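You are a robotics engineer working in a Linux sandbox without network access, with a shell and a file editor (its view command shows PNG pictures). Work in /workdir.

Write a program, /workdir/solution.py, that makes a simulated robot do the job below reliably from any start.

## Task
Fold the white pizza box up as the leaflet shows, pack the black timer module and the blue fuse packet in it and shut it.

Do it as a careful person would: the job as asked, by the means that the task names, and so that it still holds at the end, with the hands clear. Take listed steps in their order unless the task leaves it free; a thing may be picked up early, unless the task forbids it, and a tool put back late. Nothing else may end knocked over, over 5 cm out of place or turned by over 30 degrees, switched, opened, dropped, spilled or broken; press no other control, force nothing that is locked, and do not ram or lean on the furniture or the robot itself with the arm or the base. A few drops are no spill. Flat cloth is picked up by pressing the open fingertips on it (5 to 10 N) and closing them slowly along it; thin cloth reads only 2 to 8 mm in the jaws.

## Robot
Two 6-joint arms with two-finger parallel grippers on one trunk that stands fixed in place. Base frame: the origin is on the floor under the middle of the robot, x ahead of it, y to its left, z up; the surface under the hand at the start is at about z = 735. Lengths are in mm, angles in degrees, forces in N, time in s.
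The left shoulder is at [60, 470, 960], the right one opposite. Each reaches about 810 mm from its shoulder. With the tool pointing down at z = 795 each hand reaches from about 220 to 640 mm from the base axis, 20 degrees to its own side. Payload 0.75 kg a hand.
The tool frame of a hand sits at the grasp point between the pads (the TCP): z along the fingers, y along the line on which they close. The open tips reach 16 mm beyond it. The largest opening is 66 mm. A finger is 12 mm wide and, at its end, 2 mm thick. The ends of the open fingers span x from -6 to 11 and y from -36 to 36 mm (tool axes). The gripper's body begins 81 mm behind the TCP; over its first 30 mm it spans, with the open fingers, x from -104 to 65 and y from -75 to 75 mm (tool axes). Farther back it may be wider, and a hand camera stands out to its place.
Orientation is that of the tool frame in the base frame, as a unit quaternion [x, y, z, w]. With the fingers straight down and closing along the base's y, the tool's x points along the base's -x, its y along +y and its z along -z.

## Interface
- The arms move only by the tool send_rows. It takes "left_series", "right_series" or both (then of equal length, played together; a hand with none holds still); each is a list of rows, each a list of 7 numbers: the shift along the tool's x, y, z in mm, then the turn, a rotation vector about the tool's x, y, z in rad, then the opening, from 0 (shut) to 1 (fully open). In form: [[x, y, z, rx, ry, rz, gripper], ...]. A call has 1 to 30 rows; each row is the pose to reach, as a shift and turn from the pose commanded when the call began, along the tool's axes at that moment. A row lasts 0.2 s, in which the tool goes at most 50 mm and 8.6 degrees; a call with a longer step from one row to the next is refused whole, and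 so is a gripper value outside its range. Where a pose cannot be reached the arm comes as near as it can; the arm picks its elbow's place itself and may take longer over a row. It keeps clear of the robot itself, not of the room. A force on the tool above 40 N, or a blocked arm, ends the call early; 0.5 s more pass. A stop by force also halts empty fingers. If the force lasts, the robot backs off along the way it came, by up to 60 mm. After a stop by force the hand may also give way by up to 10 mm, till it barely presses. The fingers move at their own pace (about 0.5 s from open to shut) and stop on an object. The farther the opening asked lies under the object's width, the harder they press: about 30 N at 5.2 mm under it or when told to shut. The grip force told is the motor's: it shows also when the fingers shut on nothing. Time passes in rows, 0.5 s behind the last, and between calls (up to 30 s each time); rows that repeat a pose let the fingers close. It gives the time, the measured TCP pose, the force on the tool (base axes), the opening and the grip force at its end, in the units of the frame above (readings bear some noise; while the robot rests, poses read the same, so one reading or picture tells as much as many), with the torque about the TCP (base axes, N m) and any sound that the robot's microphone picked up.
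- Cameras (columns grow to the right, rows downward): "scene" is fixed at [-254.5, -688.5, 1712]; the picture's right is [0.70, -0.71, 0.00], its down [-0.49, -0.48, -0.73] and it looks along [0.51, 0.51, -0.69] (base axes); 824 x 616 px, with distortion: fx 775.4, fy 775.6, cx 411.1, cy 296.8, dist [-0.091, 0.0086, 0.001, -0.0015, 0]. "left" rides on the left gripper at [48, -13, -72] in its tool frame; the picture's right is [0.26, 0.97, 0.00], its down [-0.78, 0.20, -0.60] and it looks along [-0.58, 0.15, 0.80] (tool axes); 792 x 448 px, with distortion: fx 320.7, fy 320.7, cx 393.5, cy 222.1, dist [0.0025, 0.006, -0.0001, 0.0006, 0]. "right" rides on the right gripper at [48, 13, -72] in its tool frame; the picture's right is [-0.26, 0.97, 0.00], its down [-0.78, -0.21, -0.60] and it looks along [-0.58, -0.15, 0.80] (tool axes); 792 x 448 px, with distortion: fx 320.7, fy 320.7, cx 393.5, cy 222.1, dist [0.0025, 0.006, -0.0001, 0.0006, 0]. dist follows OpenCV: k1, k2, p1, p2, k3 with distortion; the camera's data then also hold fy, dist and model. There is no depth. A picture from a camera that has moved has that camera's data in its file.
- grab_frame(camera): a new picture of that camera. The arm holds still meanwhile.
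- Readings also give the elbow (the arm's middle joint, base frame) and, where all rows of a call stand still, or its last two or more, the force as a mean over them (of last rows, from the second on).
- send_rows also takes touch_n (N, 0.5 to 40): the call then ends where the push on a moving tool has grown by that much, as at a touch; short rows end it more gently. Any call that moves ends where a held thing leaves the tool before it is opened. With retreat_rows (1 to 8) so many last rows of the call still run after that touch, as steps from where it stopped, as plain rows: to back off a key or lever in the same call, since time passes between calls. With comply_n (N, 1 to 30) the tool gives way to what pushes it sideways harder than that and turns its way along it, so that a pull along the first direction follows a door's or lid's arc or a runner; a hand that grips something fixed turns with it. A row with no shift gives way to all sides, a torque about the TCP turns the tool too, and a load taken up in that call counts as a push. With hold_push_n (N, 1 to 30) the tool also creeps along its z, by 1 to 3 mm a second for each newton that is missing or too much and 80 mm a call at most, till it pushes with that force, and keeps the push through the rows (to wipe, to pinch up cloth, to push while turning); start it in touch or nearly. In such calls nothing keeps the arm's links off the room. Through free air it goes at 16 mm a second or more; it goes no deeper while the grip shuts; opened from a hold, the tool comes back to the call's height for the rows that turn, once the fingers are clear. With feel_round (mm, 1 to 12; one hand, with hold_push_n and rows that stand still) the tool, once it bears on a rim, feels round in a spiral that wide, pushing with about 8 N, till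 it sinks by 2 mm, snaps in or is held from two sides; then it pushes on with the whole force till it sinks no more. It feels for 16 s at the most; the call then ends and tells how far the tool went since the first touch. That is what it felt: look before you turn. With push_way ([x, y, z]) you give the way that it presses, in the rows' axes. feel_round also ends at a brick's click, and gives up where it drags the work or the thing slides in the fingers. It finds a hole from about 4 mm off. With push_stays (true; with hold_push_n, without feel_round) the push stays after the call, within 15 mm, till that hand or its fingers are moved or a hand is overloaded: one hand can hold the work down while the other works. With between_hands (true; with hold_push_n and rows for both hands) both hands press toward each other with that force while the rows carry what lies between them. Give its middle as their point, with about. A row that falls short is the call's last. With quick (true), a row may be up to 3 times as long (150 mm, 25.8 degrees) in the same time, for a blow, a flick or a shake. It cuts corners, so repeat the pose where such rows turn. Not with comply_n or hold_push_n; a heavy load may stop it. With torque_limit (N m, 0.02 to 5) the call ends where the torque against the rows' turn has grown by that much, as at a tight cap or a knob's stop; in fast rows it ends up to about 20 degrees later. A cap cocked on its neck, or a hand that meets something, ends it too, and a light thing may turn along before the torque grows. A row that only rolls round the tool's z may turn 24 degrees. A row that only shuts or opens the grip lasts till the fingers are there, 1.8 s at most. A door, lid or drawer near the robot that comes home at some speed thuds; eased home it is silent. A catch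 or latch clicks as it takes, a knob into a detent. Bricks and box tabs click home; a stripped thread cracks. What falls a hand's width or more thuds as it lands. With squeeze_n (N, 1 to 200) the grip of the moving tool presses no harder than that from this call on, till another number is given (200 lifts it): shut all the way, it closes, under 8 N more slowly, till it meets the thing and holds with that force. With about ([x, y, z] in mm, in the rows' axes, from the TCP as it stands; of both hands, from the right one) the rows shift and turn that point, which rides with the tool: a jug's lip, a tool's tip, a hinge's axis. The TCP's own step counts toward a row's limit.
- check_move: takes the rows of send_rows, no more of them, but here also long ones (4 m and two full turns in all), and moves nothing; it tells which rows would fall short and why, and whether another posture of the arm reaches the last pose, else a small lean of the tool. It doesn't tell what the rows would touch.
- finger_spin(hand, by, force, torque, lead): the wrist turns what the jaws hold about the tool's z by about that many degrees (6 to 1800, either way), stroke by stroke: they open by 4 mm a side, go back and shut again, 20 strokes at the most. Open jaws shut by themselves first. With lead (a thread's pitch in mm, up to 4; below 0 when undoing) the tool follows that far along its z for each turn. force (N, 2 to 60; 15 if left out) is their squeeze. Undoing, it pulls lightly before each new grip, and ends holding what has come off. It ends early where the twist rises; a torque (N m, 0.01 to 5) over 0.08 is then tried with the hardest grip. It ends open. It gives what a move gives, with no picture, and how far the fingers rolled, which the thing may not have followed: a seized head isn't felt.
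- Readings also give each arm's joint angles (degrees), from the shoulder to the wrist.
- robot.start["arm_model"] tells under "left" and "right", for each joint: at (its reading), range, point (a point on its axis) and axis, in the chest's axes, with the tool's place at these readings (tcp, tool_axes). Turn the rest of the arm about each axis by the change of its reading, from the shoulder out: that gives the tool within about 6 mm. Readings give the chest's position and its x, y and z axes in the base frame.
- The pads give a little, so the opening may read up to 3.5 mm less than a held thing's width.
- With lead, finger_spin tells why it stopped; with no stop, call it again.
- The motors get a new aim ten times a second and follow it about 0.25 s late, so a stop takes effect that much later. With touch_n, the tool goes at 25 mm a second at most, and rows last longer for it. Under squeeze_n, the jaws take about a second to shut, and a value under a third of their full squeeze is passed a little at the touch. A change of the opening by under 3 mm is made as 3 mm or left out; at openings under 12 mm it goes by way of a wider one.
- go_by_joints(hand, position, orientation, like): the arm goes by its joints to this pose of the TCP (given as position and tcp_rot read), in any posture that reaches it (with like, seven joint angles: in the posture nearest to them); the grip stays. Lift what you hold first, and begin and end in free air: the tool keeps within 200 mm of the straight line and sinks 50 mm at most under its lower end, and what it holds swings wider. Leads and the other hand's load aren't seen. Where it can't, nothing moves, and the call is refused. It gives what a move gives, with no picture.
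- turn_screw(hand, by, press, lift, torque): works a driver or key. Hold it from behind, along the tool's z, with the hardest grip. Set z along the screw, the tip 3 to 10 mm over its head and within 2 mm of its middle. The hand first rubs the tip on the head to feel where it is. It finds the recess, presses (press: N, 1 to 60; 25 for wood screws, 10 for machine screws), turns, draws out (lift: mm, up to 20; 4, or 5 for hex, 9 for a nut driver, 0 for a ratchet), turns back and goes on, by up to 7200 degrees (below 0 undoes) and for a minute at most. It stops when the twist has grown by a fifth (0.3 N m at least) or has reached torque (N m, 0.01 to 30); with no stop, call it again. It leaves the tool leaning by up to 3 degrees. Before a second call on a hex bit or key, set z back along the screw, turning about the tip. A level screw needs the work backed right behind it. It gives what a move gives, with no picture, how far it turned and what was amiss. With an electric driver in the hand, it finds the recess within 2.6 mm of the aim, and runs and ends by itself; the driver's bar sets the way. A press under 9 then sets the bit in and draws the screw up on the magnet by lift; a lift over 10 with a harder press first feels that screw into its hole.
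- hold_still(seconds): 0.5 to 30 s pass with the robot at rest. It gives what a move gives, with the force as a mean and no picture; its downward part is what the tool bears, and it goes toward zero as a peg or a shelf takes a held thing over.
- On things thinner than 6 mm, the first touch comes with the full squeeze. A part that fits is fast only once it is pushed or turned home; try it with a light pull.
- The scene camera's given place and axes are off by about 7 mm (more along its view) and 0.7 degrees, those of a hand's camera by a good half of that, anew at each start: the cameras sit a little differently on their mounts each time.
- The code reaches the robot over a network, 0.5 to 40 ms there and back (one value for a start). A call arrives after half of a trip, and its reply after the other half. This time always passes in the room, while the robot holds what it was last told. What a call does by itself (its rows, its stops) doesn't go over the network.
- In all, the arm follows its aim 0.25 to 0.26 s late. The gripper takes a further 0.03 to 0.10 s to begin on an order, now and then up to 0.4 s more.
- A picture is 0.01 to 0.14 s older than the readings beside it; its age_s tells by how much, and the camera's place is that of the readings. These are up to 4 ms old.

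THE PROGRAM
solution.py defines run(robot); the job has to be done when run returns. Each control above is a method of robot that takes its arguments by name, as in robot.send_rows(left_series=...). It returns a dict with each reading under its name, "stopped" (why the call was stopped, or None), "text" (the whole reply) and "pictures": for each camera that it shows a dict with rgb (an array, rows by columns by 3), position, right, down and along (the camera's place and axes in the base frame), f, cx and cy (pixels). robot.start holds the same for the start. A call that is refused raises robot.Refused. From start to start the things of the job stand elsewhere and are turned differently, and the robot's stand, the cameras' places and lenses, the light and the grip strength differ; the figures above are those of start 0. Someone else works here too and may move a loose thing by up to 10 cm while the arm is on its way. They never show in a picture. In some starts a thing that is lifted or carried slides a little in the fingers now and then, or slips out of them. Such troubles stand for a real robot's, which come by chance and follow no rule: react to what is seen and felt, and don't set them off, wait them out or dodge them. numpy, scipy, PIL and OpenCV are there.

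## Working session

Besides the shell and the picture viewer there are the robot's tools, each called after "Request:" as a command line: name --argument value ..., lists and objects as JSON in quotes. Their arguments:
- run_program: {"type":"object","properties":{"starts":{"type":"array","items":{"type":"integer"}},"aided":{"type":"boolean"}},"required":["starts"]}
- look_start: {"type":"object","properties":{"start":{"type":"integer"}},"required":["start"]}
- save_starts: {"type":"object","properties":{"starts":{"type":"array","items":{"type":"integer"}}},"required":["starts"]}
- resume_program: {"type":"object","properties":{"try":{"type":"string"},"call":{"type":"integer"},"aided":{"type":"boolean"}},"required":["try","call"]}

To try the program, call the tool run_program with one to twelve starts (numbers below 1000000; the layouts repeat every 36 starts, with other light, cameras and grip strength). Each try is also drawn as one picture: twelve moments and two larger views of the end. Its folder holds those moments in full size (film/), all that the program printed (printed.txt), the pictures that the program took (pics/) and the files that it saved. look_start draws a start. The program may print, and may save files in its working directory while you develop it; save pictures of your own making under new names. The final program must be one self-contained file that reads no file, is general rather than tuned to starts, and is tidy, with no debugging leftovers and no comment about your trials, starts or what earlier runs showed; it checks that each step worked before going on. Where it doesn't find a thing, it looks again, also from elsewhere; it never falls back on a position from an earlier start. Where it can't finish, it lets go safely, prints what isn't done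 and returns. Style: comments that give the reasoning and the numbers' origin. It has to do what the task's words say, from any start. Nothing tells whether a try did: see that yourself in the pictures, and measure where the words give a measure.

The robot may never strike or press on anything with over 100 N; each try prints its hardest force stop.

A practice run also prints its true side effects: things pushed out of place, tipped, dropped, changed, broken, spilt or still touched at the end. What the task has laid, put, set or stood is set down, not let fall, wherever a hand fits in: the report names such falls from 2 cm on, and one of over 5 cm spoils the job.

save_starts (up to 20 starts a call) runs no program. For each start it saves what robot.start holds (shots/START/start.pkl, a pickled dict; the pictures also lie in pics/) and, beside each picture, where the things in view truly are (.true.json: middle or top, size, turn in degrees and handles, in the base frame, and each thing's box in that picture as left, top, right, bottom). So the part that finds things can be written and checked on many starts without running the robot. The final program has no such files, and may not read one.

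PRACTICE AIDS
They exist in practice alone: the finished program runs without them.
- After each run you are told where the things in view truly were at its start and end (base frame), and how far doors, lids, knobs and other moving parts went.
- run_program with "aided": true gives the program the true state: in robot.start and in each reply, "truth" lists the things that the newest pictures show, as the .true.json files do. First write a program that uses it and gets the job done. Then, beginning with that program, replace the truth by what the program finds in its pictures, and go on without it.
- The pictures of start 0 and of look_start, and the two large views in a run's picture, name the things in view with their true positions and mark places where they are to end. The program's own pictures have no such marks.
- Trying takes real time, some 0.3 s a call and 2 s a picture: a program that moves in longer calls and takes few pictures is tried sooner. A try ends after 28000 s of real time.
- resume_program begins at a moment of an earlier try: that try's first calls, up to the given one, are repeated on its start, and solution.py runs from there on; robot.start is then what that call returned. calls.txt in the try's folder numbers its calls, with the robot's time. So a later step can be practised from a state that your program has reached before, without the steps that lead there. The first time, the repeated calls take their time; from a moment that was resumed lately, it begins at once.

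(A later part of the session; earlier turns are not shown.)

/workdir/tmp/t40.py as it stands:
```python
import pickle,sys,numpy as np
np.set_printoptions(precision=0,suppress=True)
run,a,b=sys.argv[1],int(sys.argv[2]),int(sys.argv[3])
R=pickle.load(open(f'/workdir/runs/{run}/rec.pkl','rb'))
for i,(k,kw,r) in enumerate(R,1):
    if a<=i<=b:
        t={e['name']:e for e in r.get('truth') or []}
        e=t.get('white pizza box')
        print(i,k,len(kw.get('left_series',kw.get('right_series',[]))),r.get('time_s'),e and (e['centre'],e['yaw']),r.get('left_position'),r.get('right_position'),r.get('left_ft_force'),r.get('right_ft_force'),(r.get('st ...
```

```bash
cd /workdir && cat src/g_steps.py | sed -n 330,702p
```

```text
    def team(self, box):
        box = box.but(place=(0, 0, 0))
        ways = {(u, tilt, sign, skew): abs(tilt - 25) / 5 + abs(skew) / 5
                for u, tilt, sign, skew in product((-72, 72), (25, 35), (1, -1), (0, 10, -10))}
        team = Team(self.work(box), self.holds(box), Strokes(ways, lambda *way: [self.ridge(box, *way)], box.standing()))
        team.gaps[1] = team.work.gaps_to(team.helps[1], slice(-1, None))    # it comes only at the end
        return team

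    def loose(self):
        return tuple(self.result)

    def run(self):
        arm, helper, V = self.arm, self.helper, self.box.V
        self.engage(self.at(self.start(self.box)).slack(Z * 30 - V * 20))
        start = self.start(self.box)
        self.line_up(self.at(start).slack(Z * 12 * (start > 90) - V * 16))
        Path(arm).to(self.at(start), 3).through(map(self.at, steps(start, 270, 6))).play()
        Path(arm).through([self.at(270).but(width=0.)]).wait(5).play()
        for _ in range(3):
            if arm.width > 12:
                self.bot.hold(2)
        Path(arm).wait(2).play(squeeze_n=16)
        # The tabs click in only if the wall is pressed down while the pinching fingers slide down it.
        ridge = self.ridge(self.box, *self.helps[1])
        back, side = -ridge.R[:, 2], self.box.U * np.sign(self.helps[1][0])
        Path(helper).relax().by(Z * 70).over(ridge.slack(side * 20 + V * 90 + Z * 40), 80).to(ridge.slack(back * 30)).to(ridge.slack(Z * 6)).play()
        helper.settle()
        self.bot.heard, pinch = '', Pose(arm.point(), arm.goal.R)
        Path(helper).to(ridge.but(load=-Z * 20), 5).wait(1).play()
        for force in (8, 14, 20, 26):
            Path(arm).to(pinch.but(load=-Z * force), 2).wait(3).play()
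            if self.bot.heard.count('click') >= 2:
                break
        Path(arm).to(Pose(arm.point(), pinch.R), 3).by(0, 3, width=40).wait(1).play(squeeze_n=200)
        Path(helper).relax().by(back * 40).play()
        Path(arm).by(Z * 60).play()


class Raise(Step):
    """Swing the back wall and the lid up, leading them by the flap's outer face.

    The fingertip sticks to the card and would buckle the lid if it crept toward the crease, so
    it runs on a spiral that widens by 2.5 mm.
    """
    name, top, result = 'back', 100., {'back': 45., 'lid': 4.}
    spots = [(u, v) for v in (0, 15) for u in (0, -30, 30)]

    def done(self, box):
        return box.total('back', 'lid') >= 33

    def stages(self, box):
        return np.linspace(box.angle['back'], self.top, 6)

    def bent(self, box, a):
        return box.but({'back': min(a, 90), 'lid': box.angle['lid'] + max(a - 90, 0)})

    def pose(self, box, a, sign, skew):
        raised = self.bent(box, a)
        _, along, n = raised.on('lid', 0, 0)[1].T
        point = raised.on('flap', 0, 225.7, -1)[0] + along * np.interp(a, [0, 90], [1, 3.5])
        R = leaning(-box.V, np.interp(a, [0, 30, 70], [38, 30, 18]), sign * box.V) @ Ry(skew)
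        return Pose(point, R, finger(sign), OPEN, n * np.interp(a - box.angle['back'], [0, 15], [0, 1.8]))

    def run(self):
        V = self.box.V
        self.engage(self.at(self.box.angle['back']).slack(V * 22 + Z * 55))
        start = self.box.angle['back']
        self.line_up(self.at(start).slack(V * 16))
        Path(self.arm).to(self.at(start), 3).through(map(self.at, steps(start, self.top, 4))).play()
        self.bot.hold(8)
        self.leave(Path(self.arm).through(self.at(a).slack() for a in steps(self.top, 36, 8)).by(V * 12).by(Z * 70))


class Pack(Step):
    """The right hand takes one of the goods across its width and sets it down in its half of the box.

    The places leave 12 mm or more to where the wings and the flap come down.
    """
    result, packed, alarmed, LEANS = {}, False, False, (0, 15, -15, 28, -28)

    def __init__(self, good, u):
        self.good, self.name, self.u = good, good.name, u

    def done(self, box):
        return self.packed

    def grip(self, foot, yaw, lean, width=0.):
        return Pose(foot + 4 * Z, Rz(yaw) @ frame(-Z, Y) @ Ry(lean), TIP, width)

    def team(self, box):
        box = box.but(place=(0, 0, 0))
        ways = {(yaw, lean): abs(lean) / 4 for yaw, lean in product(range(0, 360, 90), self.LEANS)}
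        return Team(Strokes(ways, lambda *way: [self.grip(box.at(self.u, 9, CARD), *way)], box.standing()), hands=('right',))

    def stroke(self, count, first, last, lean):
        """From where the good lies to its place, no higher than it must be to pass what stands in its way."""
        foot, spot, card = self.good.foot, self.box.at(self.u, 9, CARD), self.box.standing()
        poses = []
        for t in np.linspace(0, 1, count):
            point = foot + (spot - foot) * t
            away = np.maximum(norm(card[:, :2] - point[:2], axis=1) - 52, 0)
            point[2] = max(TABLE + 36, (card[:, 2] + 11 - away).max())
            poses.append(self.grip(point, first + (last - first) * t, lean))
        return [self.grip(foot, first, lean), *poses, self.grip(spot, last, lean)]

    def reach(self):
        """Hover over the good till its own camera shows it right under the fingers. Returns the way to carry it."""
        arm, good, eyes = self.arm, self.good, self.eyes
        for _ in range(3):
            square = (self.box.place[2] - good.yaw + 45) % 90 - 45
            ways = {(first, first + square + turn, lean): abs(lean) / 4 + abs(square + turn) / 60 for first, turn, lean
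                    in product((good.yaw, good.yaw + 180), range(-180, 181, 90), self.LEANS)}
            team = Team(Strokes(ways, lambda *way: self.stroke(6, *way), self.box.standing()), hands=('right',))
            score, _, (first, last, lean), _ = team.choose(eyes.room, (0, 0, 0))
            if score < -15:
                break
            foot, yaw, grip = good.foot, good.yaw, self.grip(good.foot, first, lean, OPEN)
            self.bot.travel({arm: grip.slack(-80 * grip.R[:, 2])}, eyes.headroom())
            if not good.find(eyes.view('right'), foot, self.box):
                self.search()
            turned = (good.yaw - yaw + 90) % 180 - 90
            if norm(good.foot - foot) < 12 and abs(turned) < 12:
                return first + turned, last, lean
        raise Trouble(f'the {self.name} could not be reached')

    def search(self):
        known = [] if self.good.foot is None else [self.good.foot]
        board = [] if self.eyes.room.board is None else [self.eyes.room.board]
        table = [(self.eyes.room.line[1] + x, y) for y in (-290, -130, -400) for x in (120, 260)]
        self.eyes.search(self.good, [*known, *board, self.box.at(0, 0), *table])
        u, v, h = self.box.local(self.good.corners()).T
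        # It has to lie in its own half, clear of where the wings and the flap come down.
        self.packed = (np.abs(u * np.sign(self.u) - 37) < 45).all() and -35 < v.min() and v.max() < 58 and h.max() < 10

    def holding(self):
        return abs(self.arm.width + 1.5 - self.good.size[1]) < 5    # the pads give by up to 3.5 mm

    def check_grip(self):
        if not self.holding():
            raise Trouble(f'the {self.name} is not in the fingers')

    def set_down(self, pose):
        self.line_up(pose.slack(8 * Z), 5)
        self.line_up(pose, 3)
        Path(self.arm).by(0, 4, width=self.good.size[1] + 11).wait(1).by(-70 * pose.R[:, 2]).play()

    def drag_clear(self, grip):
        """If a wall leaves no room for a finger, drag the good 30 mm off it by its top."""
        half = self.good.size[1] / 2
        x, y, z = ((self.box.points() - grip.point) @ grip.R).T
        y = y[(np.abs(x) < 14) & (np.abs(y) < half + 17) & (np.abs(z + 32) < 28)]
        if len(y):
            way, top = -np.sign(y.mean()) * grip.R[:, 1], grip.but((self.good.size[2] - 4) * Z, load=-5 * Z)
            path = Path(self.arm).to(top.slack(20 * Z), 4).wait(2).to(top.slack(5 * Z), 2).to(top, 3)
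            path.to(top.but(way * (half + 30 - np.abs(y).min()), load=3 * way - 5 * Z), 8).relax().by(50 * Z).play()
            raise Trouble(f'the {self.name} lay against a wall')

    def carry(self, way):
        arm, good = self.arm, self.good
        grip, *carry, _ = self.stroke(int(norm(self.box.local(good.foot)) / 16) + 4, *way)
        self.drag_clear(grip)
        ready = grip.but(width=good.size[1] + 18)    # no wider, since it may lie near a wall
        self.line_up(ready.but(-22 * grip.R[:, 2]))
        # It may have been moved while the hand came down. As with the box, a second alarm in a row is ignored.
        self.alarmed = not self.alarmed and not good.unmoved(self.eyes.view('right'))
        if self.alarmed:
            raise Trouble(f'the {self.name} is no longer where it was')
        self.line_up(ready, 3)
        Path(arm).through([grip]).wait(5).play(squeeze_n=good.squeeze)
        self.check_grip()
        try:
            Path(arm).to(carry[0], 4).through(carry).play(laden=True)
            self.check_grip()
            self.eyes.glance(arm, strict=True)
            self.set_down(self.stroke(2, *way)[-1])
        except Trouble:
            self.bot.hold(1.5)    # time for empty fingers to shut
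            if self.holding():    # then it goes back where it lay
                nearest = int(np.argmin([norm(pose.point[:2] - arm.point()[:2]) for pose in carry]))
                Path(arm).to(carry[nearest], 5).through(carry[nearest::-1]).play()
                self.set_down(grip)
            raise
        finally:
            good.foot = arm.point()

    def run(self):
        self.eyes.aside(self.helper)
        self.search()
        if not self.packed:    # it may have slipped into its place on an earlier try
            self.carry(self.reach())
            self.search()


class Shut(Step):
    """Lead the lid over, tuck the flap in behind the front wall and press the lid home.

    The stage `a` is the sum of the back wall's and the lid's angles. From 150 on the hand forks
    the box's back corner: one finger lies on the lid, the other backs the back wall.
    """
    name, result = 'lid', SHUT

    def done(self, box):
        return box.shut and self.start(box) >= 174

    def start(self, box):
        return box.total('back', 'lid')

    def bent(self, box, a):
        lid = max(min(box.angle['lid'], 50), a - 90)
        return box.but({'back': a - lid, 'lid': lid})

    def pose(self, box, a, sign, skew):
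        V, bent = box.V, self.bent(box, a)
        point, R = bent.on('lid', 0, 104.7 + np.interp(a, [80, 140, 146, 149], [100, 104, 54, 43.5]), -1)
        if a < 81:    # so far the lid overhangs, and the finger's side bears on its end
            point = bent.on('lid', 0, 217.7, -1)[0] - np.interp(a, [45, 81], [16, 13]) * (V * sind(9) + Z * cosd(9))
        # The second finger comes down 5 mm behind the corner, and only then closes in on the wall.
        width, tilt = np.interp(a, [149, 150], [60, 54]), np.interp(a, [100, 135, 146, 149, 165, 181], [30, 22, 22, 40, 33, 31])
        force = min(np.interp(a, [90, 140, 149], [2, 2.8, 4.5]), (a - self.start(box)) / 20)
        load = unit(R[:, 2] - Z * np.interp(a, [100, 140], [0, 1])) * force
        return Pose(point, leaning(-V, tilt, sign * V) @ Ry(skew), finger(-sign, width + 2), width, load)

    def tucker(self, box, v, h, sign, skew):
        return Pose(box.at(0, v, h), leaning(box.V, 45, sign * box.V) @ Ry(skew))

    def team(self, box):
        box = box.but(place=(0, 0, 0))
        lead = Strokes(SKEWS, lambda *way: [self.pose(box, a, *way) for a in (self.start(box), 135, 146, 150, 156, 166)], NOTHING)
        spots = (-57, WALL), (-57, WALL), (-57, WALL), (-92, 100), (-47, 68), (-51, 50)
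        return Team(lead, Strokes(SKEWS, lambda *way: [self.tucker(box, *spot, *way) for spot in spots], NOTHING))

    def hold_pose(self):
        return self.tucker(self.box, -57, WALL + .5, *self.helps[0])

    def on_flap(self, a, fold):
        """The tucking fingertip 24 mm down the flap, whose crease takes 0.09 N for each degree beyond its rest."""
        point, R = self.bent(self.box, a).but({'flap': fold}).on('flap', 0, 241.7, -1)
        return self.hold_pose().but(point=point, load=R[:, 2] * .09 * max(fold - 52, 0))

    def steer(self, goals, within, rounds):
        """Bring soft arms to their goals against the card, adding 0.35 N for each mm that they are short."""
        for _ in range(rounds):
            self.bot.play([Path(arm).to(goal.but(load=goal.load + self.extra[arm]), 2) for arm, goal in goals.items()])
            short = {arm: goal.point - arm.point(goal.at) for arm, goal in goals.items()}
            for arm in goals:
                short[arm] -= self.box.U * (self.box.U @ short[arm])
                self.extra[arm] = np.clip(self.extra[arm] + .35 * short[arm], -5, 5)
            if max(map(norm, short.values())) < within:
                break
        return max(map(norm, short.values()))

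    def tuck(self):
        """The flap's edge passes the front wall from 98 degrees on, while the lid is 19 degrees open or more.
        The fingertip sticks to the card, so its track sets both the flap's and the lid's angle. It aims 10 degrees
        beyond, since the back wall gives way, and the leading hand lags so as not to bring the lid down early."""
        arm, helper, V = self.arm, self.helper, self.box.V
        self.extra = {arm: np.zeros(3), helper: np.zeros(3)}
        Path(helper).relax().by(Z * 7, 2).wait(1).by(Z * 40 - V * 38).to(self.on_flap(150, 15).slack(Z * 6 - V * 10)).play()
        self.steer({arm: self.at(150), helper: self.on_flap(150, 15)}, 1.5, 4)
        for a, fold, lag in (*np.linspace((150, 40, 0), (155, 110, 3), 6), (159, 109, 2.5), (163, 106, 1), (166, 102, 0)):
            tip, lid = self.on_flap(a, fold), self.at(a - lag)
            lid = lid.but(load=lid.load - V * (V @ tip.load))
            # A fingertip that has to push much harder than reckoned is too near the crease or on the flap's edge.
            if self.steer({arm: lid, helper: tip}, 2.5, 4 if fold > 100 else 2) > 6 or self.extra[helper] @ V > 4.9:
                raise Trouble('the flap did not go in')
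        Path(helper).relax().by(Z * 5 - V * 25).play(Path(arm).to(self.at(168), 2))

    def run(self):
        arm, V = self.arm, self.box.V
        start = self.start(self.box)
        # A lid that has sprung back half way is seen only to about 10 degrees.
        self.engage(self.at(start).slack(V * (45 if 70 < start < 160 else 22) + Z * 20))
        start = self.start(self.box)
        Path(arm).to(self.at(start), 4).play()
        if not self.box.shut:
            Path(arm).through(map(self.at, (*steps(start, 140, 4), *steps(140, 146, 1), *steps(146, 150, .7)))).play()
            self.tuck()
        path = Path(arm).through(self.at(a).but(load=-7 * Z) for a in (170, 174, 178, 181))
        path.to(path.end.but(load=-16 * Z), 4).play()
        self.bot.hold(10)
        self.leave(Path(arm).relax().by(Z * 8 + V * 4, 3).by(Z * 45 + V * 12, 5))


class Move:
    """One straight stroke that shifts and turns the box by `move`, and how well the arms could do it."""

    def __init__(self, room, box, move):
        self.move = move
        boxes = [self.along(box, t) for t in np.linspace(0, 1, 7)]
        lying = lying_room(room, box, box.place + np.outer([0, *self.parts()], move))
        score, self.hand, way, helps = self.team(boxes).choose(room, (0, 0, 0))
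        self.score, self.ways = min(score, lying.min() - min(lying[0] - 8, 7)), (way, *helps)

    def along(self, box, t):
        return box.but(place=box.place + self.move * t)

    def parts(self):
        """Fractions of the stroke, one for each row, 8 mm apart."""
        return steps(0, 1, 8 / (norm(self.move * SLIDE_MM) + 16))


class Slide(Move):
    """Drag the flat blank with a fingertip of each hand; card grips the pads better than the mat.

    A panel rubs on the mat at its corners, so the fingertips steer well only near corners far apart.
    One of them may slip, so a stroke is kept too short to shove anything far.
    """
    longest = 100.
    SPOTS = {(s * u, v): name + tag * (name == 'side') for s, tag in ((-1, '-'), (1, '+')) for name, u, v in (
        ('flap', 58, 236), ('lid', 72, 200), ('back', 76, 83), ('side', 113, 0), ('front', 76, -85), ('inner', 70, -135))}

    def team(self, boxes):
        spots = [spot for spot, name in self.SPOTS.items() if all(boxes[0].angle[NAMES[i]] < 5 for i in family(NAMES.index(name)))]
        strokes = []
        for directions in ((-80, -45, -10), (10, 45, 80)):
            ways = {way: abs(way[2] - 27) / 8 for way in fingertip_ways(spots, directions, (10, 20, 32), (0,))}
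            strokes.append(Strokes(ways, lambda spot, *way: [fingertip(b.at(*spot, CARD), *way) for b in boxes[::3]], NOTHING, True))
        team = Team(*strokes, hands=('left',))
        team.gaps[0] = np.minimum(team.gaps[0], (cdist(*(s.point[:, 0] for s in strokes)) - 140) / 8)
        return team

    def perform(self, eyes):
        bot = eyes.bot

        def tips(t):
            return [fingertip(self.along(eyes.box, t).at(*spot, CARD), *way) for spot, *way in self.ways]
        bot.travel({arm: tip.slack(Z * 25) for arm, tip in zip(bot.arms, tips(0))}, eyes.headroom())
        eyes.glance(bot.left, strict=True)
        # The finger that goes farther does the work, while pressing with the other mostly adds friction.
        lengths = np.array([norm(b.point - a.point) for a, b in zip(tips(0), tips(1))])
        pushes = 5 + 12 * lengths / lengths.max()
        bot.play([Path(arm).to(tip.slack(Z * 6), 2).to(tip.but(load=-Z * push), 4) for arm, tip, push in zip(bot.arms, tips(0), pushes)])
        paths, start = [Path(arm) for arm in bot.arms], np.array([arm.point(arm.goal.at) for arm in bot.arms])
        for t in self.parts():
            for path, tip, push in zip(paths, tips(t), pushes):
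                along = tip.point - path.end.point
                path.append(tip.but(load=(.4 * along / max(norm(along), 2) - Z) * push))    # friction on the mat
        bot.play(paths)
        end = np.array([arm.point(arm.goal.at) for arm in bot.arms])
        bot.play([Path(arm).to(arm.goal.but(point=np.append(point[:2], TABLE + CARD), load=-Z * 5), 1).relax().by(Z * 40)
                  for arm, point in zip(bot.arms, end)])
        # The box has gone as the fingertips have, unless they slipped.
        turn = wrap(np.subtract(*(atand(*(line[0] - line[1])[1::-1]) for line in (end, start))))
        origin = end.mean(0) + Rz(turn) @ (eyes.box.at(0, 0) - start.mean(0))
        eyes.box = eyes.box.but(place=(*origin[:2], wrap(eyes.box.place[2] + turn)))


class Draw(Move):
    """Draw the box along by a side wall, lifted by 2 mm so that only its own weight rubs on the mat."""
    longest = np.inf

    def team(self, boxes):
        ways = {way: cost for way, cost in PINCHES.items() if boxes[0].angle['side+' if way[0] > 0 else 'side-'] > 65}
        strokes = Strokes(ways, lambda *way: [wall_pinch(box, 0, *way) for box in boxes], NOTHING)
        strokes.clear = Strokes(ways, lambda *way: [wall_pinch(boxes[0], 0, *way)], boxes[0].standing()).clear
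        return Team(strokes)

    def perform(self, eyes):
        bot, arm = eyes.bot, getattr(eyes.bot, self.hand)

        def pinch(t):
            return wall_pinch(self.along(eyes.box, t), 0, *self.ways[0])
        bot.travel({arm: pinch(0).slack(-40 * pinch(0).R[:, 2], width=30), bot.other(arm): parked(bot.other(arm))}, eyes.headroom())
        eyes.glance(arm, strict=True)
        Path(arm).to(pinch(0).but(width=30), 4).play()
        arm.settle()
        arm.pinch(pinch(0), 16)
        try:
            Path(arm).by(2 * Z, 2).through(pinch(t).but(2 * Z) for t in self.parts()).to(pinch(1), 2).play(laden=True)
        finally:
            eyes.box = self.along(eyes.box, min(self.parts(), key=lambda t: norm(pinch(t).p - arm.tool()[0]) + norm(rvec(pinch(t).R.T @ arm.tool()[1]))))
        Path(arm).by(0, 3, width=28).by(-45 * arm.goal.R[:, 2]).play(squeeze_n=200)
```

```bash
cd /workdir && ./py tmp/t20.py 056_start70 552 575 x; python3 tmp/t40.py 056_start70 552 575; grep -n "shut" -i runs/056_start70/log.txt | head -20
```

```text
552 send_ 25/25 t1293 | [ -9.3 198.  272.3] w66 F[ 0.   2.6 -1.2] | [-83.2 -53.7 209.5] w66 F[3.8 2.4 0.1] bw46 l1 lf53 llw99 rlw96 ls89
553 grab_ 0/0 t1293 | [ -9.3 198.  272.3] w66 F[ 0.   2.6 -1.2] | [-83.2 -53.7 209.5] w66 F[3.8 2.4 0.1] bw46 l1 lf53 llw99 rlw96 ls89
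554 grab_ 0/0 t1293 | [ -9.3 198.  272.3] w66 F[ 0.   2.6 -1.2] | [-83.2 -53.7 209.5] w66 F[3.8 2.4 0.1] bw46 l1 lf53 llw99 rlw96 ls89
555 send_ 28/28 t1299 | [ -0.3 216.2 103.3] w60 F[ 0.9 -0.7  0.9] | [ -1.5 -56.4  68.7] w0 F[ 0.3 -0.1  0.7] l1 lf53 llw99 rlw96 ls89 rs90
556 grab_ 0/0 t1299 | [ -0.3 216.2 103.3] w60 F[ 0.9 -0.7  0.9] | [ -1.5 -56.4  68.7] w0 F[ 0.3 -0.1  0.7] l1 lf53 llw99 rlw96 ls89 rs90
557 send_ 0/6 t1301 | [ -0.6 217.  102.1] w60 F[-0.2 -1.4  1.6] | [ -3.7 -56.4  47.2] w0 F[-4.9 -1.  21.2] l1 lf53 llw99 rlw96 ls89 rs90
558 grab_ 0/0 t1301 | [ -0.6 217.  102.1] w60 F[-0.2 -1.4  1.6] | [ -3.7 -56.4  47.2] w0 F[-4.9 -1.  21.2] l1 lf53 llw99 rlw96 ls89 rs90
559 send_ 4/0 t1302 | [ -0.4 193.9  83.1] w60 F[-1.1  3.4  2.3] | [ -4.  -56.4  46.3] w0 F[-4.9  1.2 21.3] l1 lf53 llw99 rlw96 ls89 rs90
560 send_ 30/0 t1309 | [-1.  40.7 68.4] w60 F[ 0.8 -5.1  0.2] | [ -3.7 -56.4  45.9] w0 F[-4.6 -0.7 21.9] bw91 l57 lf53 llw99 rlw96
561 send_ 7/0 t1311 | [-2.3 46.3 51.3] w54 F[-0.8  9.3  8.8] | [ -3.7 -56.4  45.9] w0 F[-5.  -1.4 21.4] bw91 l59 lf53 llw99 rlw96
562 send_ 0/10 t1313 | [-1.1 46.3 44.9] w54 F[0.5 2.1 0.1] | [  1.2 -74.  112.8] w0 F[-0.8 -0.7 -2.1] bw87 l39 lf44 llw99 rlw96
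563 send_ 2/2 t1314 | [-0.  46.5 44.8] w54 F[0.7 2.4 1. ] | [  3.1 -69.1 110.1] w0 F[-0.5 -2.7  3.2] bw90 l43 lf44 llw99 rlw96
564 send_ 2/2 t1315 | [-0.2 44.8 49.2] w53 F[ 0.7 -0.  -0.4] | [  1.6 -61.4 110.5] w0 F[ 0.9 -3.4  3.6] bw91 l56 lf44 llw99 rlw96
565 send_ 2/2 t1316 | [-0.5 44.4 50.4] w54 F[ 0.6 -0.1 -1.1] | [  0.8 -60.5 110. ] w0 F[-0.9 -4.6  3.8] bw91 l56 lf44 llw99 rlw96
566 send_ 2/2 t1317 | [-0.7 48.3 46.8] w54 F[ 0.7  0.4 -0.8] | [  0.1 -57.8 110. ] w0 F[ 0.8 -3.9  3.4] bw91 l58 lf44 llw99 rlw96
567 send_ 2/2 t1318 | [-0.4 48.2 47.9] w53 F[-0.2  3.   0.3] | [ -0.6 -59.9  99.6] w0 F[-0.3 -5.8  5.8] bw91 l64 lf44 llw99 rlw96
568 send_ 2/2 t1319 | [-0.3 46.3 51. ] w53 F[-0.3  1.5 -1.6] | [ -1.2 -60.8  96. ] w0 F[-0.  -4.9  3.5] bw91 l65 lf44 llw99 rlw96
569 send_ 2/2 t1320 | [-0.6 46.1 51. ] w53 F[0.5 4.9 1.7] | [ -1.1 -59.8  91.4] w0 F[ 0.1 -5.5  3.7] bw91 l67 lf44 llw99 rlw96
570 send_ 2/2 t1321 | [-0.6 45.5 51.8] w53 F[-1.   8.3  4. ] | [ -1.6 -61.3  81.1] w0 F[-1.1 -9.8  5. ] bw91 l66 lf50 llw99 rlw96
571 send_ 2/2 t1322 | [-0.3 45.6 50.9] w53 F[1.4 7.1 9.2] | [ -1.4 -61.2  81.3] w0 F[ -0.2 -10.    0.4] bw91 l66 lf50 llw99 rlw96
572 send_ 9/9 t1324 | [  5.9  63.9 123.3] w66 F[ 0.4 -0.2 -2.5] | [ -9.2 -79.1 151.8] w14 F[-0.7 -0.4 -3.3] bw70 l44 lf54 llw99 rlw96 ls89
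573 send_ 26/26 t1330 | [ 96.9 140.3 271.9] w66 F[-0.3 -1.1 -1.9] | [-83.4 -54.5 209.5] w66 F[2.9 1.3 0. ] bw45 l32 lf53 llw99 rlw95 ls89 rs90
574 grab_ 0/0 t1330 | [ 96.9 140.3 271.9] w66 F[-0.3 -1.1 -1.9] | [-83.4 -54.5 209.5] w66 F[2.9 1.3 0. ] bw45 l32 lf53 llw99 rlw95 ls89 rs90
575 grab_ 0/0 t1330 | [ 96.9 140.3 271.9] w66 F[-0.3 -1.1 -1.9] | [-83.4 -54.5 209.5] w66 F[2.9 1.3 0. ] bw45 l32 lf53 llw99 rlw95 ls89 rs90
552 send_rows 25 1292.9 ([404.0, -40.0, 736.0], 30.0) [296.6, 130.9, 1022.4] [353.7, -127.6, 960.4] [-1.3, 2.3, -1.2] [2.1, 4.0, 0.1] 
553 grab_frame 0 None ([404.0, -40.0, 736.0], 30.0) None None None None 
554 grab_frame 0 None ([404.0, -40.0, 736.0], 30.0) None None None None 
555 send_rows 28 1299.3 ([404.0, -40.0, 736.0], 30.0) [301.6, 159.4, 850.7] [438.4, -100.4, 816.6] [1.1, -0.2, 0.9] [0.3, 0.0, 0.7] 
556 grab_frame 0 None ([404.0, -40.0, 736.0], 30.0) None None None None 
557 send_rows 6 1301.0 ([405.0, -40.0, 736.0], 30.0) [301.3, 159.6, 850.4] [436.9, -101.6, 795.1] [0.5, -1.3, 1.6] [-3.8, -3.3, 21.2] 
558 grab_frame 0 None ([405.0, -40.0, 736.0], 30.0) None None None None 
559 send_rows 4 1302.4 ([405.0, -40.0, 736.0], 30.0) [312.6, 139.8, 831.3] [436.9, -101.4, 795.0] [-2.6, 2.4, 2.3] [-4.8, -1.4, 21.3] 
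560 send_rows 30 1309.0 ([405.0, -40.0, 736.0], 30.0) [388.7, 4.4, 819.1] [437.0, -101.2, 794.0] [3.2, -4.1, 0.2] [-3.7, -2.9, 21.9] 
561 send_rows 7 1310.9 ([405.0, -40.0, 736.0], 30.0) [385.0, 12.6, 799.5] [437.2, -101.4, 793.9] [-5.3, 7.7, 8.8] [-3.6, -3.7, 21.4] 
562 send_rows 10 1313.4 ([438.0, -87.0, 776.0], 30.0) [385.6, 12.8, 793.2] [449.6, -114.6, 861.4] [-0.6, 2.1, 0.1] [-0.4, -1.0, -2.1] 
563 send_rows 2 1314.3 ([437.0, -81.0, 774.0], 29.0) [386.8, 13.8, 793.3] [449.0, -109.3, 858.5] [-0.6, 2.4, 1.0] [0.9, -2.6, 3.2] 
564 send_rows 2 1315.2 ([432.0, -76.0, 774.0], 29.0) [387.2, 12.4, 796.9] [443.4, -103.6, 859.1] [0.6, 0.3, -0.4] [2.4, -2.5, 3.6] 
565 send_rows 2 1316.2 ([431.0, -76.0, 774.0], 29.0) [387.2, 12.3, 798.2] [443.0, -103.2, 859.0] [0.6, 0.2, -1.1] [1.5, -4.4, 3.8] 
566 send_rows 2 1317.1 ([429.0, -73.0, 774.0], 29.0) [385.1, 15.4, 794.7] [440.7, -100.9, 858.5] [0.4, 0.7, -0.8] [2.6, -3.0, 3.4] 
567 send_rows 2 1318.0 ([425.0, -67.0, 767.0], 29.0) [385.0, 14.9, 796.4] [441.4, -103.2, 847.8] [-1.6, 2.5, 0.3] [2.6, -5.2, 5.8] 
568 send_rows 2 1318.9 ([423.0, -65.0, 765.0], 29.0) [385.9, 13.7, 798.4] [440.9, -103.7, 845.0] [-1.0, 1.1, -1.6] [2.4, -4.3, 3.5] 
569 send_rows 2 1319.8 ([421.0, -61.0, 761.0], 29.0) [386.4, 13.5, 798.6] [441.1, -103.5, 839.3] [-2.0, 4.5, 1.7] [2.8, -4.7, 3.7] 
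570 send_rows 2 1320.8 ([418.0, -57.0, 755.0], 28.0) [386.7, 12.7, 799.6] [441.2, -104.6, 829.5] [-5.0, 6.7, 4.0] [3.9, -9.1, 5.0] 
571 send_rows 2 1321.7 ([418.0, -57.0, 755.0], 28.0) [386.6, 12.7, 799.4] [441.1, -104.6, 829.3] [-2.3, 6.9, 9.2] [4.8, -8.8, 0.4] 
572 send_rows 9 1324.0 ([425.0, -94.0, 813.0], 27.0) [382.3, 32.8, 870.4] [443.2, -123.9, 901.2] [0.5, 0.0, -2.5] [-0.4, -0.7, -3.3] 
573 send_rows 26 1329.8 ([489.0, -110.0, 743.0], 109.0) [417.5, 133.0, 1022.1] [353.7, -128.4, 960.1] [0.3, -1.1, -1.9] [1.9, 2.6, 0.0] 
574 grab_frame 0 None ([489.0, -110.0, 743.0], 109.0) None None None None 
575 grab_frame 0 None ([489.0, -110.0, 743.0], 109.0) None None None None 
149:STEP shut lid 7 ['left', (1, 15), [(1, -15)]]
```

```bash
cd /workdir && ls runs/056_start70/ runs/056_start70/film runs/056_start70/pics | tail -40; sed -n 145,175p runs/056_start70/log.txt; cat tmp/t53.py; cat tmp/t20.py
```

```text
578_right.json
578_right.png
581_right.json
581_right.png
583_right.json
583_right.png
588_right.json
588_right.png
595_right.json
595_right.png
606_right.json
606_right.png
608_left.json
608_left.png
609_right.json
609_right.png
611_right.json
611_right.png
613_left.json
613_left.png
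630_left.json
630_left.png
631_right.json
631_right.png
633_left.json
633_left.png
634_right.json
634_right.png
637_left.json
637_left.png
638_right.json
638_right.png
640_left.json
640_left.png
641_right.json
641_right.png
643_left.json
643_left.png
644_right.json
644_right.png
    glance 540 right 29/36 [ 0.3  0.8 -0.1] off [-0.7  0.6  0.1] to-3 in+4 li-3
    find 551 fuse packet True 0.9 [432.7 -12.7 738. ] 28
  look 552 fr=89 to=86 in=92 ba=46 fl=53 si-=89 fe-=90 be-=90 wi-=99 si+=90 fe+=90 be+=90 wi+=96 |[404.7 -40.4  29.6] off [-0.8 -0.3  0.1] to-4 in+4 278/310 0.2s 
-- stage 7 done, robot 1293 s, real 1701 s
STEP shut lid 7 ['left', (1, 15), [(1, -15)]]
    glance 556 right 36/45 [ 0.1 -0.2 -0.2] off [-0.8 -0.5 -0. ] to-4 in+4
    glance 558 left 1/1 [-0.1  0.1  0.1] off [-0.9 -0.6 -0. ] to-4 in+4 li-3
    steer 3.8 [0.4 3.1] [ 4.4 -1.8]
    steer 2.6 [-0.2  3.4] [ 4.6 -1.3]
    steer 1.3 [-0.2  3. ] [ 4.6 -1.5]
    steer 4.2 [0.1 1.7] [6.1 0. ]
Trying again: the flap did not go in
  look 573 #575 fr=90 to=76 in=102 ba=45 li=32 fl=53 si-=89 fe-=90 be-=86 wi-=99 si+=90 fe+=90 be+=87 wi+=95 |[ 488.6 -108.1  108.2] LOST
Trying again: the box was not seen
  look 576 #578 fr=90 to=76 in=102 ba=45 li=32 fl=53 si-=89 fe-=90 be-=86 wi-=99 si+=90 fe+=90 be+=87 wi+=95 |[ 488.6 -108.1  108.2] LOST
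Trying again: the box was not seen
  look 579 #581 fr=90 to=76 in=102 ba=45 li=32 fl=53 si-=89 fe-=90 be-=86 wi-=99 si+=90 fe+=90 be+=87 wi+=95 |[ 488.6 -108.1  108.2] LOST
Trying again: the box was not seen
  look 582 #584 fr=90 to=76 in=102 ba=45 li=32 fl=53 si-=89 fe-=90 be-=86 wi-=99 si+=90 fe+=90 be+=87 wi+=95 |[ 488.4 -108.4  108.3] LOST
Trying again: the box was not seen
  look 585 #587 fr=90 to=76 in=102 ba=45 li=32 fl=53 si-=89 fe-=90 be-=86 wi-=99 si+=90 fe+=90 be+=87 wi+=95 |[ 488.6 -108.1  108.2] LOST
Trying again: the box was not seen
Traceback (most recent call last):
  File "solution.py", line 2291, in run
    try: main(_Spy(robot))
         ~~~~^^^^^^^^^^^^^
  File "solution.py", line 2274, in main
    STATE['stage']=i;J.finish(stages[i],sum(stages[i+1:],[]));print(f"-- stage {i} done, robot {J.bot.reply['time_s']:.0f} s, real {time.time()-_T0:.0f} s")
                     ~~~~~~~~^^^^^^^^^^^^^^^^^^^^^^^^^^^^^^^^
  File "solution.py", line 2169, in finish
    self.look(step.result)
from lib import *
ims=[]
for a in sys.argv[1:]:
    run,n=a.split(':');n=int(n);rec=pickle.load(open(f'runs/{run}/rec.pkl','rb'))
    while rec[n-1][0]!='grab_frame' or rec[n-1][1]['camera']!='right': n+=1
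    v=pic(run,n)[0];ims.append(np.uint8(v.rgb[...,::-1]));print(run,n,v.p)
while len(ims)%2: ims.append(ims[0]*0)
cv2.imwrite('tmp/o.png',np.vstack([np.hstack(ims[i:i+2]) for i in range(0,len(ims),2)]))
from lib import *
import sys
run,a,b=sys.argv[1],int(sys.argv[2]),int(sys.argv[3])
d=glob.glob(f'/workdir/runs/{run}*')[0];rec=pickle.load(open(d+'/rec.pkl','rb'));st=pickle.load(open(d+'/state.pkl','rb'))
n0=int(re.search(r'RESUME=\((\d+)',open(d+'/solution.py').read())[1]) if 'RESUME=(' in open(d+'/solution.py').read() else 0
reply={}
m=max(k for k in st['marks'] if k<=a);box=Box(*st['truth'][m])
for i,(k,kw,r) in enumerate(rec):
    reply={**reply,**r};n=i+1+n0
    if a<=n<=b:
        bot=_B() if 0 else type('B',(),{})();bot.reply=reply;s=f'{n} {k[:5]} {len(kw.get("left_series",[]))}/{len(kw.get("right_series",[]))} t{reply["time_s"]:.0f}'
        for h in('left','right'):
            arm=Arm(bot,h);arm.cal=st['cal'][h=='right'];s+=f' | {box.local(arm.point())} w{arm.width:.0f} F{np.array(reply[h+"_ft_force"])@box.R}'
        t={e['name'].replace('white pizza box ',''):e for e in r.get('truth') or []}
        s+=' '+' '.join(f"{''.join(w[0] for w in n.split())}{t[n]['now']:.0f}" for n in(('front wall','wall top','inner wall','left side','right side','left front ear','right front ear') if len(sys.argv)<5 else ('back wall','lid','lid flap','left lid wing','right lid wing','left side','right side')) if n in t)
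        print(s)
```

```bash
cd /workdir && cat src/b_arm.py
```

```text
# ---------------------------------------------------------------- the arms
# Link lengths and joint ranges are those of robot.start["arm_model"]; its third joint is fixed.
SHOULDER = {'left': np.array([60., 470, 960]), 'right': np.array([60., -470, 960])}
SIGN = {'left': -1, 'right': 1}
UPPER_ARM, FOREARM, HAND = np.array([59.5, 0, 300]), 300., 200.
LIMITS = np.array([[-170, -100, 6, -170, 0, -170], [170, 68, 174, 170, 120, 170]])
REACH = 588.    # shoulder to wrist; nearer to the full 605 the arm can no longer press
# The hand cameras' places and axes in the tool frame, as the pictures' own data give them.
MOUNT = {'left': (np.array([48.15, -12.8, -72.4]), rmat([-31.17, -24.01, 72.39])),
         'right': (np.array([48.2, 12.83, -73.5]), rmat([-25.67, -33.43, 100.87]))}
GIVE = np.array([.8, .25, .3, 1., .8, 3.])    # degrees that each joint yields per N m
OPEN = 66.
AMPLE = 25.    # more room than this is no better


def finger(side, width=OPEN):
    """Middle of the end of a finger's inner face, in the tool frame."""
    return np.array([3.25, side * width / 2, 15.9])


TIP = finger(0)


def low_corner(R):
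    """Where the shut fingertips, 10 by 3 mm at their end, touch a level surface."""
    corners = TIP + np.array([[x, y, 0] for x in (-5, 5) for y in (-1.5, 1.5)])
    height = corners @ R[2]
    return corners[height < height.min() + .2].mean(0)


def chain(hand, q):
    """Tool position and axes for six joint angles, and each joint's axis and a point on it."""
    s, shoulder = SIGN[hand], SHOULDER[hand]
    waist, lift, bend, roll, pitch, spin = rmat(np.array([s * Z, Y, Y, s * Z, Y, s * Z]) * q[:, None])
    elbow = shoulder + waist @ lift @ UPPER_ARM
    fore = waist @ lift @ bend
    wrist = elbow + FOREARM * fore[:, 2]
    R = fore @ roll @ pitch @ spin
    axes = np.array([s * Z, waist[:, 1], waist[:, 1], s * fore[:, 2], (fore @ roll)[:, 1], s * R[:, 2]])
    return wrist + HAND * R[:, 2], R, axes, np.array([shoulder, shoulder, elbow, wrist, wrist, wrist])


def solve(hand, p, R):
    """Elbow-up joint angles for any array of tool poses, and the reach that each needs."""
    d = p - HAND * R[..., 2] - SHOULDER[hand]
    reach, upper, kink = norm(d, axis=-1), norm(UPPER_ARM), atand(UPPER_ARM[0], UPPER_ARM[2])
    span = np.clip(reach, 50, upper + FOREARM - .5)
    waist = atand(d[..., 1], d[..., 0])
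    lift = atand(np.hypot(d[..., 0], d[..., 1]), d[..., 2]) - kink
    lift -= np.degrees(np.arccos((upper ** 2 + span ** 2 - FOREARM ** 2) / (2 * upper * span)))
    bend = 180 + kink - np.degrees(np.arccos((upper ** 2 + FOREARM ** 2 - span ** 2) / (2 * upper * FOREARM)))
    cw, sw, cp, sp = (f(a)[..., None] for a in (waist, lift + bend) for f in (cosd, sind))
    out = cw * R[..., 0, :] + sw * R[..., 1, :]
    mx, my, mz = cp * out - sp * R[..., 2, :], cw * R[..., 1, :] - sw * R[..., 0, :], sp * out + cp * R[..., 2, :]
    roll, spin = atand(my[..., 2], mx[..., 2]), atand(mz[..., 1], -mz[..., 0])
    pitch = np.degrees(np.arccos(np.clip(mz[..., 2], -1, 1)))
    s = SIGN[hand]
    return np.stack([s * waist, lift, bend, s * roll, pitch, s * spin], -1), reach


def joint_room(hand, p, R):
    """How far, in mm or degrees, each of an array of strokes stays inside reach and joint ranges,
    less a little for a wrist that has to turn far."""
    q, reach = solve(hand, p, R)
    q = np.unwrap(q, period=360, axis=-2)
    room = np.minimum(REACH - reach, np.minimum(q - LIMITS[0], LIMITS[1] - q).min(-1) - 8).min(-1)
    return np.minimum(room, AMPLE) - (np.abs(q[..., 3]) / 20 + np.abs(q[..., 5]) / 50).mean(-1)


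# Balls (x, y, z, radius; tool frame) that cover the gripper's rail, motor, camera and wrist,
# and one finger, whose y counts from its inner face.
BODY = np.array([(x, y, -93, 20) for x in (-17, 17) for y in (-58, -29, 0, 29, 58)] + [
    (-82, 0, -120, 30), (-45, 0, -130, 22), (50, 0, -77, 22), (0, 0, -130, 30), (0, 0, -168, 32), (0, 0, -200, 36)], float)
FINGER = np.array([(0, 12, -55, 24), (1, 6, -28, 16), (2, 3, -8, 11)], float)


def hand_balls(p, R, width):
    fingers = FINGER + [0, width / 2, 0, 0]
    balls = np.vstack([BODY, fingers, fingers * [1, -1, 1, 1]])
    balls[:, :3] = p + balls[:, :3] @ R.T
    return balls


def gaps(A, B):
    """Least distance between each of the sets of balls A and each of the sets B."""
    b = B.reshape(-1, 4)
    return np.array([((cdist(a[:, :3], b[:, :3]) - a[:, 3:]).min(0) - b[:, 3]).reshape(B.shape[:2]).min(1, initial=99) for a in A])


class Pose:
    """Put the tool's point `at` on `point`, with these axes and this opening, and push with `load`."""

    def __init__(self, point, R, at=TIP, width=0., load=np.zeros(3)):
        self.point, self.R, self.at, self.width, self.load = point, R, at, width, load
        self.p = point - R @ at

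    def but(self, shift=0., **changes):
        given = dict(point=self.point + shift, R=self.R, at=self.at, width=self.width, load=self.load)
        return Pose(**{**given, **changes})

    def slack(self, shift=0., **changes):
        return self.but(shift, load=np.zeros(3), **changes)

    def balls(self):
        return hand_balls(self.p, self.R, self.width)


class Arm:
    """One arm, commanded in true poses.

    The readings are off by fixed errors, held in `cal`: six joint offsets, the camera mount's shift
    and turn, and the shoulder's shift and tilt.
    """

    def __init__(self, bot, hand):
        self.bot, self.hand, self.cal = bot, hand, np.zeros(17)
        self.forget()

    def read(self, name):
        return np.array(self.bot.reply[f'{self.hand}_{name}'], float)

    @property
    def q(self):
        return np.delete(self.read('joint angles'), 2)

    @property
    def width(self):
        return float(self.read('grip_width'))

    def tool(self, q=None, cal=None):
        """True position and axes of the tool at these joint readings."""
        q, cal = self.q if q is None else q, self.cal if cal is None else cal
        p, R = chain(self.hand, q + cal[:6])[:2]
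        tilt, shoulder = rmat([*cal[15:], 0]), SHOULDER[self.hand]
        return shoulder + cal[12:15] + tilt @ (p - shoulder), tilt @ R

    def camera(self, q=None, cal=None):
        cal = self.cal if cal is None else cal
        (p, R), (place, axes) = self.tool(q, cal), MOUNT[self.hand]
        return p + R @ (place + cal[6:9]), R @ rmat(cal[9:12]) @ axes

    def balls(self, poses):
        """For each pose, balls that cover the hand and the front half of the forearm."""
        out = []
        for pose in poses:
            elbow, wrist = chain(self.hand, self.joints_for(pose))[3][2:4]
            out.append(np.vstack([pose.balls(), [[*(wrist + (elbow - wrist) * t), 36] for t in (.15, .3, .45)]]))
        return np.array(out)

    def point(self, at=TIP):
        p, R = self.tool()
        return p + R @ at

    def short(self):
        return norm(self.point(self.goal.at) - self.goal.point)

    def joints_for(self, pose, like=None):
        tilt, shoulder = rmat([*self.cal[15:], 0]), SHOULDER[self.hand]
        q = solve(self.hand, shoulder + tilt.T @ (pose.p - self.cal[12:15] - shoulder), tilt.T @ pose.R)[0] - self.cal[:6]
        if like is None:
            return q
        wrists = like + wrap(np.array([q, q * [1, 1, 1, 1, -1, 1] + [0, 0, 0, 180, -2 * self.cal[4], 180]]) - like)
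        return wrists[np.abs(wrists - like).sum(1).argmin()]

    def aim(self, q, pose):
        """Joint aims that bring the soft arm to q under its weight and load, and each joint's friction lag.

        The factors are degrees per metre of lever, fitted to the readings of moves through free air.
        """
        p, R, axes, points = chain(self.hand, q)

        def lever(x):
            return np.cross(axes, (x - points) / 1000)
        elbow, wrist, hand = (-lever(x)[:, 2] for x in (points[2], points[3], points[3] + R @ [-25, 0, 100]))
        sag = elbow * [0, 1.44, 0, 0, 0, 0] + wrist * [0, -.2, 1.05, 0, 0, 0] + hand * [0, 2, 1, 6.2, 3.3, 0]
        lag = np.array([.25, .18 + 1.15 * abs(hand[1]), .5, .16, .18, .33])
        return q - sag + GIVE * (lever(p + R @ pose.at) @ pose.load), lag

    def forget(self):
        """Take the arm's present pose as its goal."""
        self.goal = Pose(self.point(), self.tool()[1], TIP, self.width)
        self.last_aim = self.aim(self.q, self.goal)[0]
        self.heading, self.trim = np.zeros(6), np.zeros(6)
        self.sent = chain(self.hand, self.last_aim)[:2]

    def commands(self, poses):
        """The poses to command, in the frame of the readings; each joint is led by its friction lag."""
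        out, q = [(*self.sent, self.goal.width)], self.q
        for pose in poses:
            q = self.joints_for(pose, q)
            aim, lag = self.aim(q, pose)
            self.heading = np.clip(self.heading + (aim - self.last_aim) / .08, -1, 1)
            self.last_aim, self.goal = aim, pose
            out.append((*chain(self.hand, aim + lag * self.heading + self.trim)[:2], pose.width))
        return out

    def rows(self, commands):
        (p0, R0), self.sent = self.sent, commands[-1][:2]
        return [[*(R0.T @ (p - p0)).tolist(), *np.radians(rvec(R0.T @ R)).tolist(), float(np.clip(width / OPEN, 0, 1))]
                for p, R, width in commands]

    def settle(self):
        """Nudge the joints that friction has left short, till the point is within 1 mm of its goal.
        More than 12 N is not friction but something in the way."""
        for _ in range(3):
            if self.short() < 1 or norm(self.read('ft_force')) > 12:
                return
            error = self.joints_for(self.goal, self.q) - self.q
            off = np.abs(error) > .09
            self.trim += np.where(off & (np.sign(error) * self.heading > .9), np.clip(error, -.5, .5), 0)
            self.heading = np.where(off, np.sign(error), self.heading)
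            Path(self).wait(1).play()

    def pinch(self, pose, squeeze):
        Path(self).through([pose]).wait(2).play(squeeze_n=squeeze)
        if self.width < .7:    # card reads 1.5 mm or more
            raise Trouble('there is no card between the fingers')


class Path(list):
    """Poses for one arm, one for each row of 0.2 s."""

    def __init__(self, arm):
        super().__init__()
        self.arm = arm

    @property
    def end(self):
        return self[-1] if self else self.arm.goal

    def through(self, poses):
        self.extend(poses)
        return self

    def wait(self, rows):
        return self.through([self.end] * rows)

    def to(self, pose, rows=None):
        """Straight to a pose, by default at 25 mm and 5.5 degrees a row."""
        start = self.end
        a, turn = start.p + start.R @ pose.at, rvec(start.R.T @ pose.R)
        rows = rows or 1 + int(max(norm(pose.point - a) / 25, norm(turn) / 5.5))
        return self.through(Pose(a + (pose.point - a) * t, start.R @ rmat(turn * t), pose.at, pose.width,
                                 start.load + (pose.load - start.load) * t) for t in np.arange(1, rows + 1) / rows)

    def by(self, shift, rows=None, **changes):
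        return self.to(self.end.slack(shift, **changes), rows)

    def relax(self):
        return self.by(0, 2)

    def over(self, pose, height):
        """Up to `height`, across by the joints, and down. The wrist turns at the end of the way that is
        nearer to the arm's own side, where it has room."""
        arm = self.arm
        arm.trim[:] = 0
        a, b = (x.slack(Z * max(0, TABLE + height - (x.p + x.R @ TIP)[2])) for x in (self.end, pose))
        if a.p[2] > self.end.p[2] + 1:
            self.to(a)
        q0, q1 = arm.q, arm.joints_for(b)
        for passed in (*self[::4], a):    # the wrist may have turned far on the path so far
            q0 = arm.joints_for(passed, q0)
        early = (a.p[1] - b.p[1]) * SIGN[arm.hand] < 0
        rows = 1 + int(max(norm(b.p - a.p) / 36, np.abs(q1 - q0)[3:].max() / 5.5))
        for t in np.arange(1, rows + 1) / rows:
            wrist = min(1, t / .75) if early else max(0, (t - .25) / .75)
            p, R = arm.tool(q0 + (q1 - q0) * np.repeat([t, wrist], 3))
            self.append(Pose(p + Z * max(0, a.p[2] + (b.p[2] - a.p[2]) * t - p[2]), R, np.zeros(3), pose.width))
        return self.to(pose.slack())

    def play(self, *others, **options):
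        self.arm.bot.play([path for path in (self, *others) if path], **options)


class Bot:
    ROWS = 30    # the most that one call takes

    def __init__(self, robot):
        self.robot, self.reply, self.heard = robot, dict(robot.start), ''
        self.arms = self.left, self.right = Arm(self, 'left'), Arm(self, 'right')
        self.restate()

    def other(self, arm):
        return self.right if arm is self.left else self.left

    def call(self, control, **arguments):
        try:
            reply = getattr(self.robot, control)(**arguments)
        except self.robot.Refused as refusal:
            raise Trouble(f'{control} was refused: {refusal}')
        self.reply.update(reply)
        self.heard += str(reply.get('heard', ''))
        return reply

    def hold(self, seconds):
        self.call('hold_still', seconds=seconds)

    def restate(self):
        """Rows count from the commanded pose, which is unknown at the start and after a stop, so set it anew.
        A stop meanwhile resets both arms again."""
        for _ in range(4):
            stopped = False
            for arm in self.arms:
                try:
                    stopped |= bool(self.call('go_by_joints', hand=arm.hand, position=arm.sent[0].tolist(),
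                                              orientation=Rotation.from_matrix(arm.sent[1]).as_quat().tolist(),
                                              like=np.insert(arm.q, 2, 0).tolist()).get('stopped'))
                except Trouble:
                    arm.sent = arm.read('position'), Rotation.from_quat(arm.read('tcp_rot')).as_matrix()
            if not stopped:
                return

    def spacing(self, paths):
        """Distance between the arms for each pose of the left one and each of the right one."""
        own = {path.arm: path for path in paths}
        return gaps(*(arm.balls([arm.goal, *own.get(arm, ())]) for arm in self.arms))

    def routes(self, goals, height):
        """Ways for arms to their goals, the quickest first, each with the room that it has to spare.
        One arm may wait for the other, or both may go round by their own sides."""
        for wide in (0, 60, 130):
            paths = [Path(arm) for arm in self.arms]
            for arm, path in zip(self.arms, paths):
                if arm in goals and wide:
                    side, lift = -SIGN[arm.hand] * wide * Y, max(0, TABLE + height - path.end.point[2])
                    path.by(Z * lift).by(side).over(goals[arm].slack(side + Z * max(0, TABLE + height - goals[arm].point[2])), height)
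                if arm in goals:
                    path.over(goals[arm], height)
            spacing, rows = self.spacing(paths), np.arange(sum(map(len, paths)) + 1)
            for waits in ((0, 0), (7, 0), (0, 7), (len(paths[1]), 0), (0, len(paths[0]))):
                least = spacing[tuple(np.clip(rows - wait, 0, len(path)) for wait, path in zip(waits, paths))].min()
                yield (least - min(20, spacing[0, 0] - 1, spacing[-1, -1] - 1),
                       [Path(path.arm).wait(wait).through(path).wait(1) for wait, path in zip(waits, paths) if path])

    def travel(self, goals, height):
        """Take arms to their goals in free air, 20 mm apart if they can: the robot's own check lets the hands touch."""
        options = []
        for spare, paths in self.routes(goals, height):
            options.append((spare, paths))
            if spare > 0:
                break
        self.play(max(options, key=lambda option: option[0])[1])
        if any(arm.short() > 10 for arm in goals):
            self.restate()

    def keep_apart(self, paths):
        """The hands themselves touch when the balls that cover them are 2 mm apart or less."""
        spacing = self.spacing(paths)
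        return spacing[tuple(np.minimum(np.arange(max(spacing.shape)), n - 1) for n in spacing.shape)].min() >= min(3, spacing[0, 0] - 1)

    def play(self, paths, laden=False, **options):
        """Play paths together, with rows split where they would exceed the robot's 50 mm or 8.6 degrees."""
        if not self.keep_apart(paths):
            raise Trouble('the arms would touch')
        length = max(map(len, paths), default=0)
        coarse = {path.arm: path.arm.commands(path.wait(length - len(path))) for path in paths}
        fine = {arm: [] for arm in coarse}
        for i in range(length):
            moves = {arm: (c[i + 1][0] - c[i][0], rvec(c[i][1].T @ c[i + 1][1])) for arm, c in coarse.items()}
            parts = 1 + int(max(max(norm(shift) / 46, norm(turn) / 8) for shift, turn in moves.values()))
            for arm, (shift, turn) in moves.items():
                (p, R, _), width = coarse[arm][i], coarse[arm][i + 1][2]
                fine[arm] += [(p + shift * t, R @ rmat(turn * t), width) for t in np.arange(1, parts + 1) / parts]
        done, length = 0, max(map(len, fine.values()), default=0)
        while done < length:
            series = {f'{arm.hand}_series': arm.rows(commands[done:done + self.ROWS]) for arm, commands in fine.items()}
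            reply = self.call('send_rows', **series, **options)
            faults = [text for key, text in reply.items() if 'out of reach' in key or key == 'stopped' and text]
            if not faults:
                done += self.ROWS
            elif len(faults) == 1 and 'left the tool' in faults[0] and not laden:
                # Card that slides off a finger stops the call too, which matters only to a laden hand.
                done += min(int(re.search(r'row (\d+)', faults[0])[1]), length - done)
                for arm, commands in fine.items():
                    arm.sent = commands[done - 1][:2]
                self.restate()
            else:
                for arm in self.arms:
                    arm.forget()
                self.restate()
                raise Trouble(faults[0])
```

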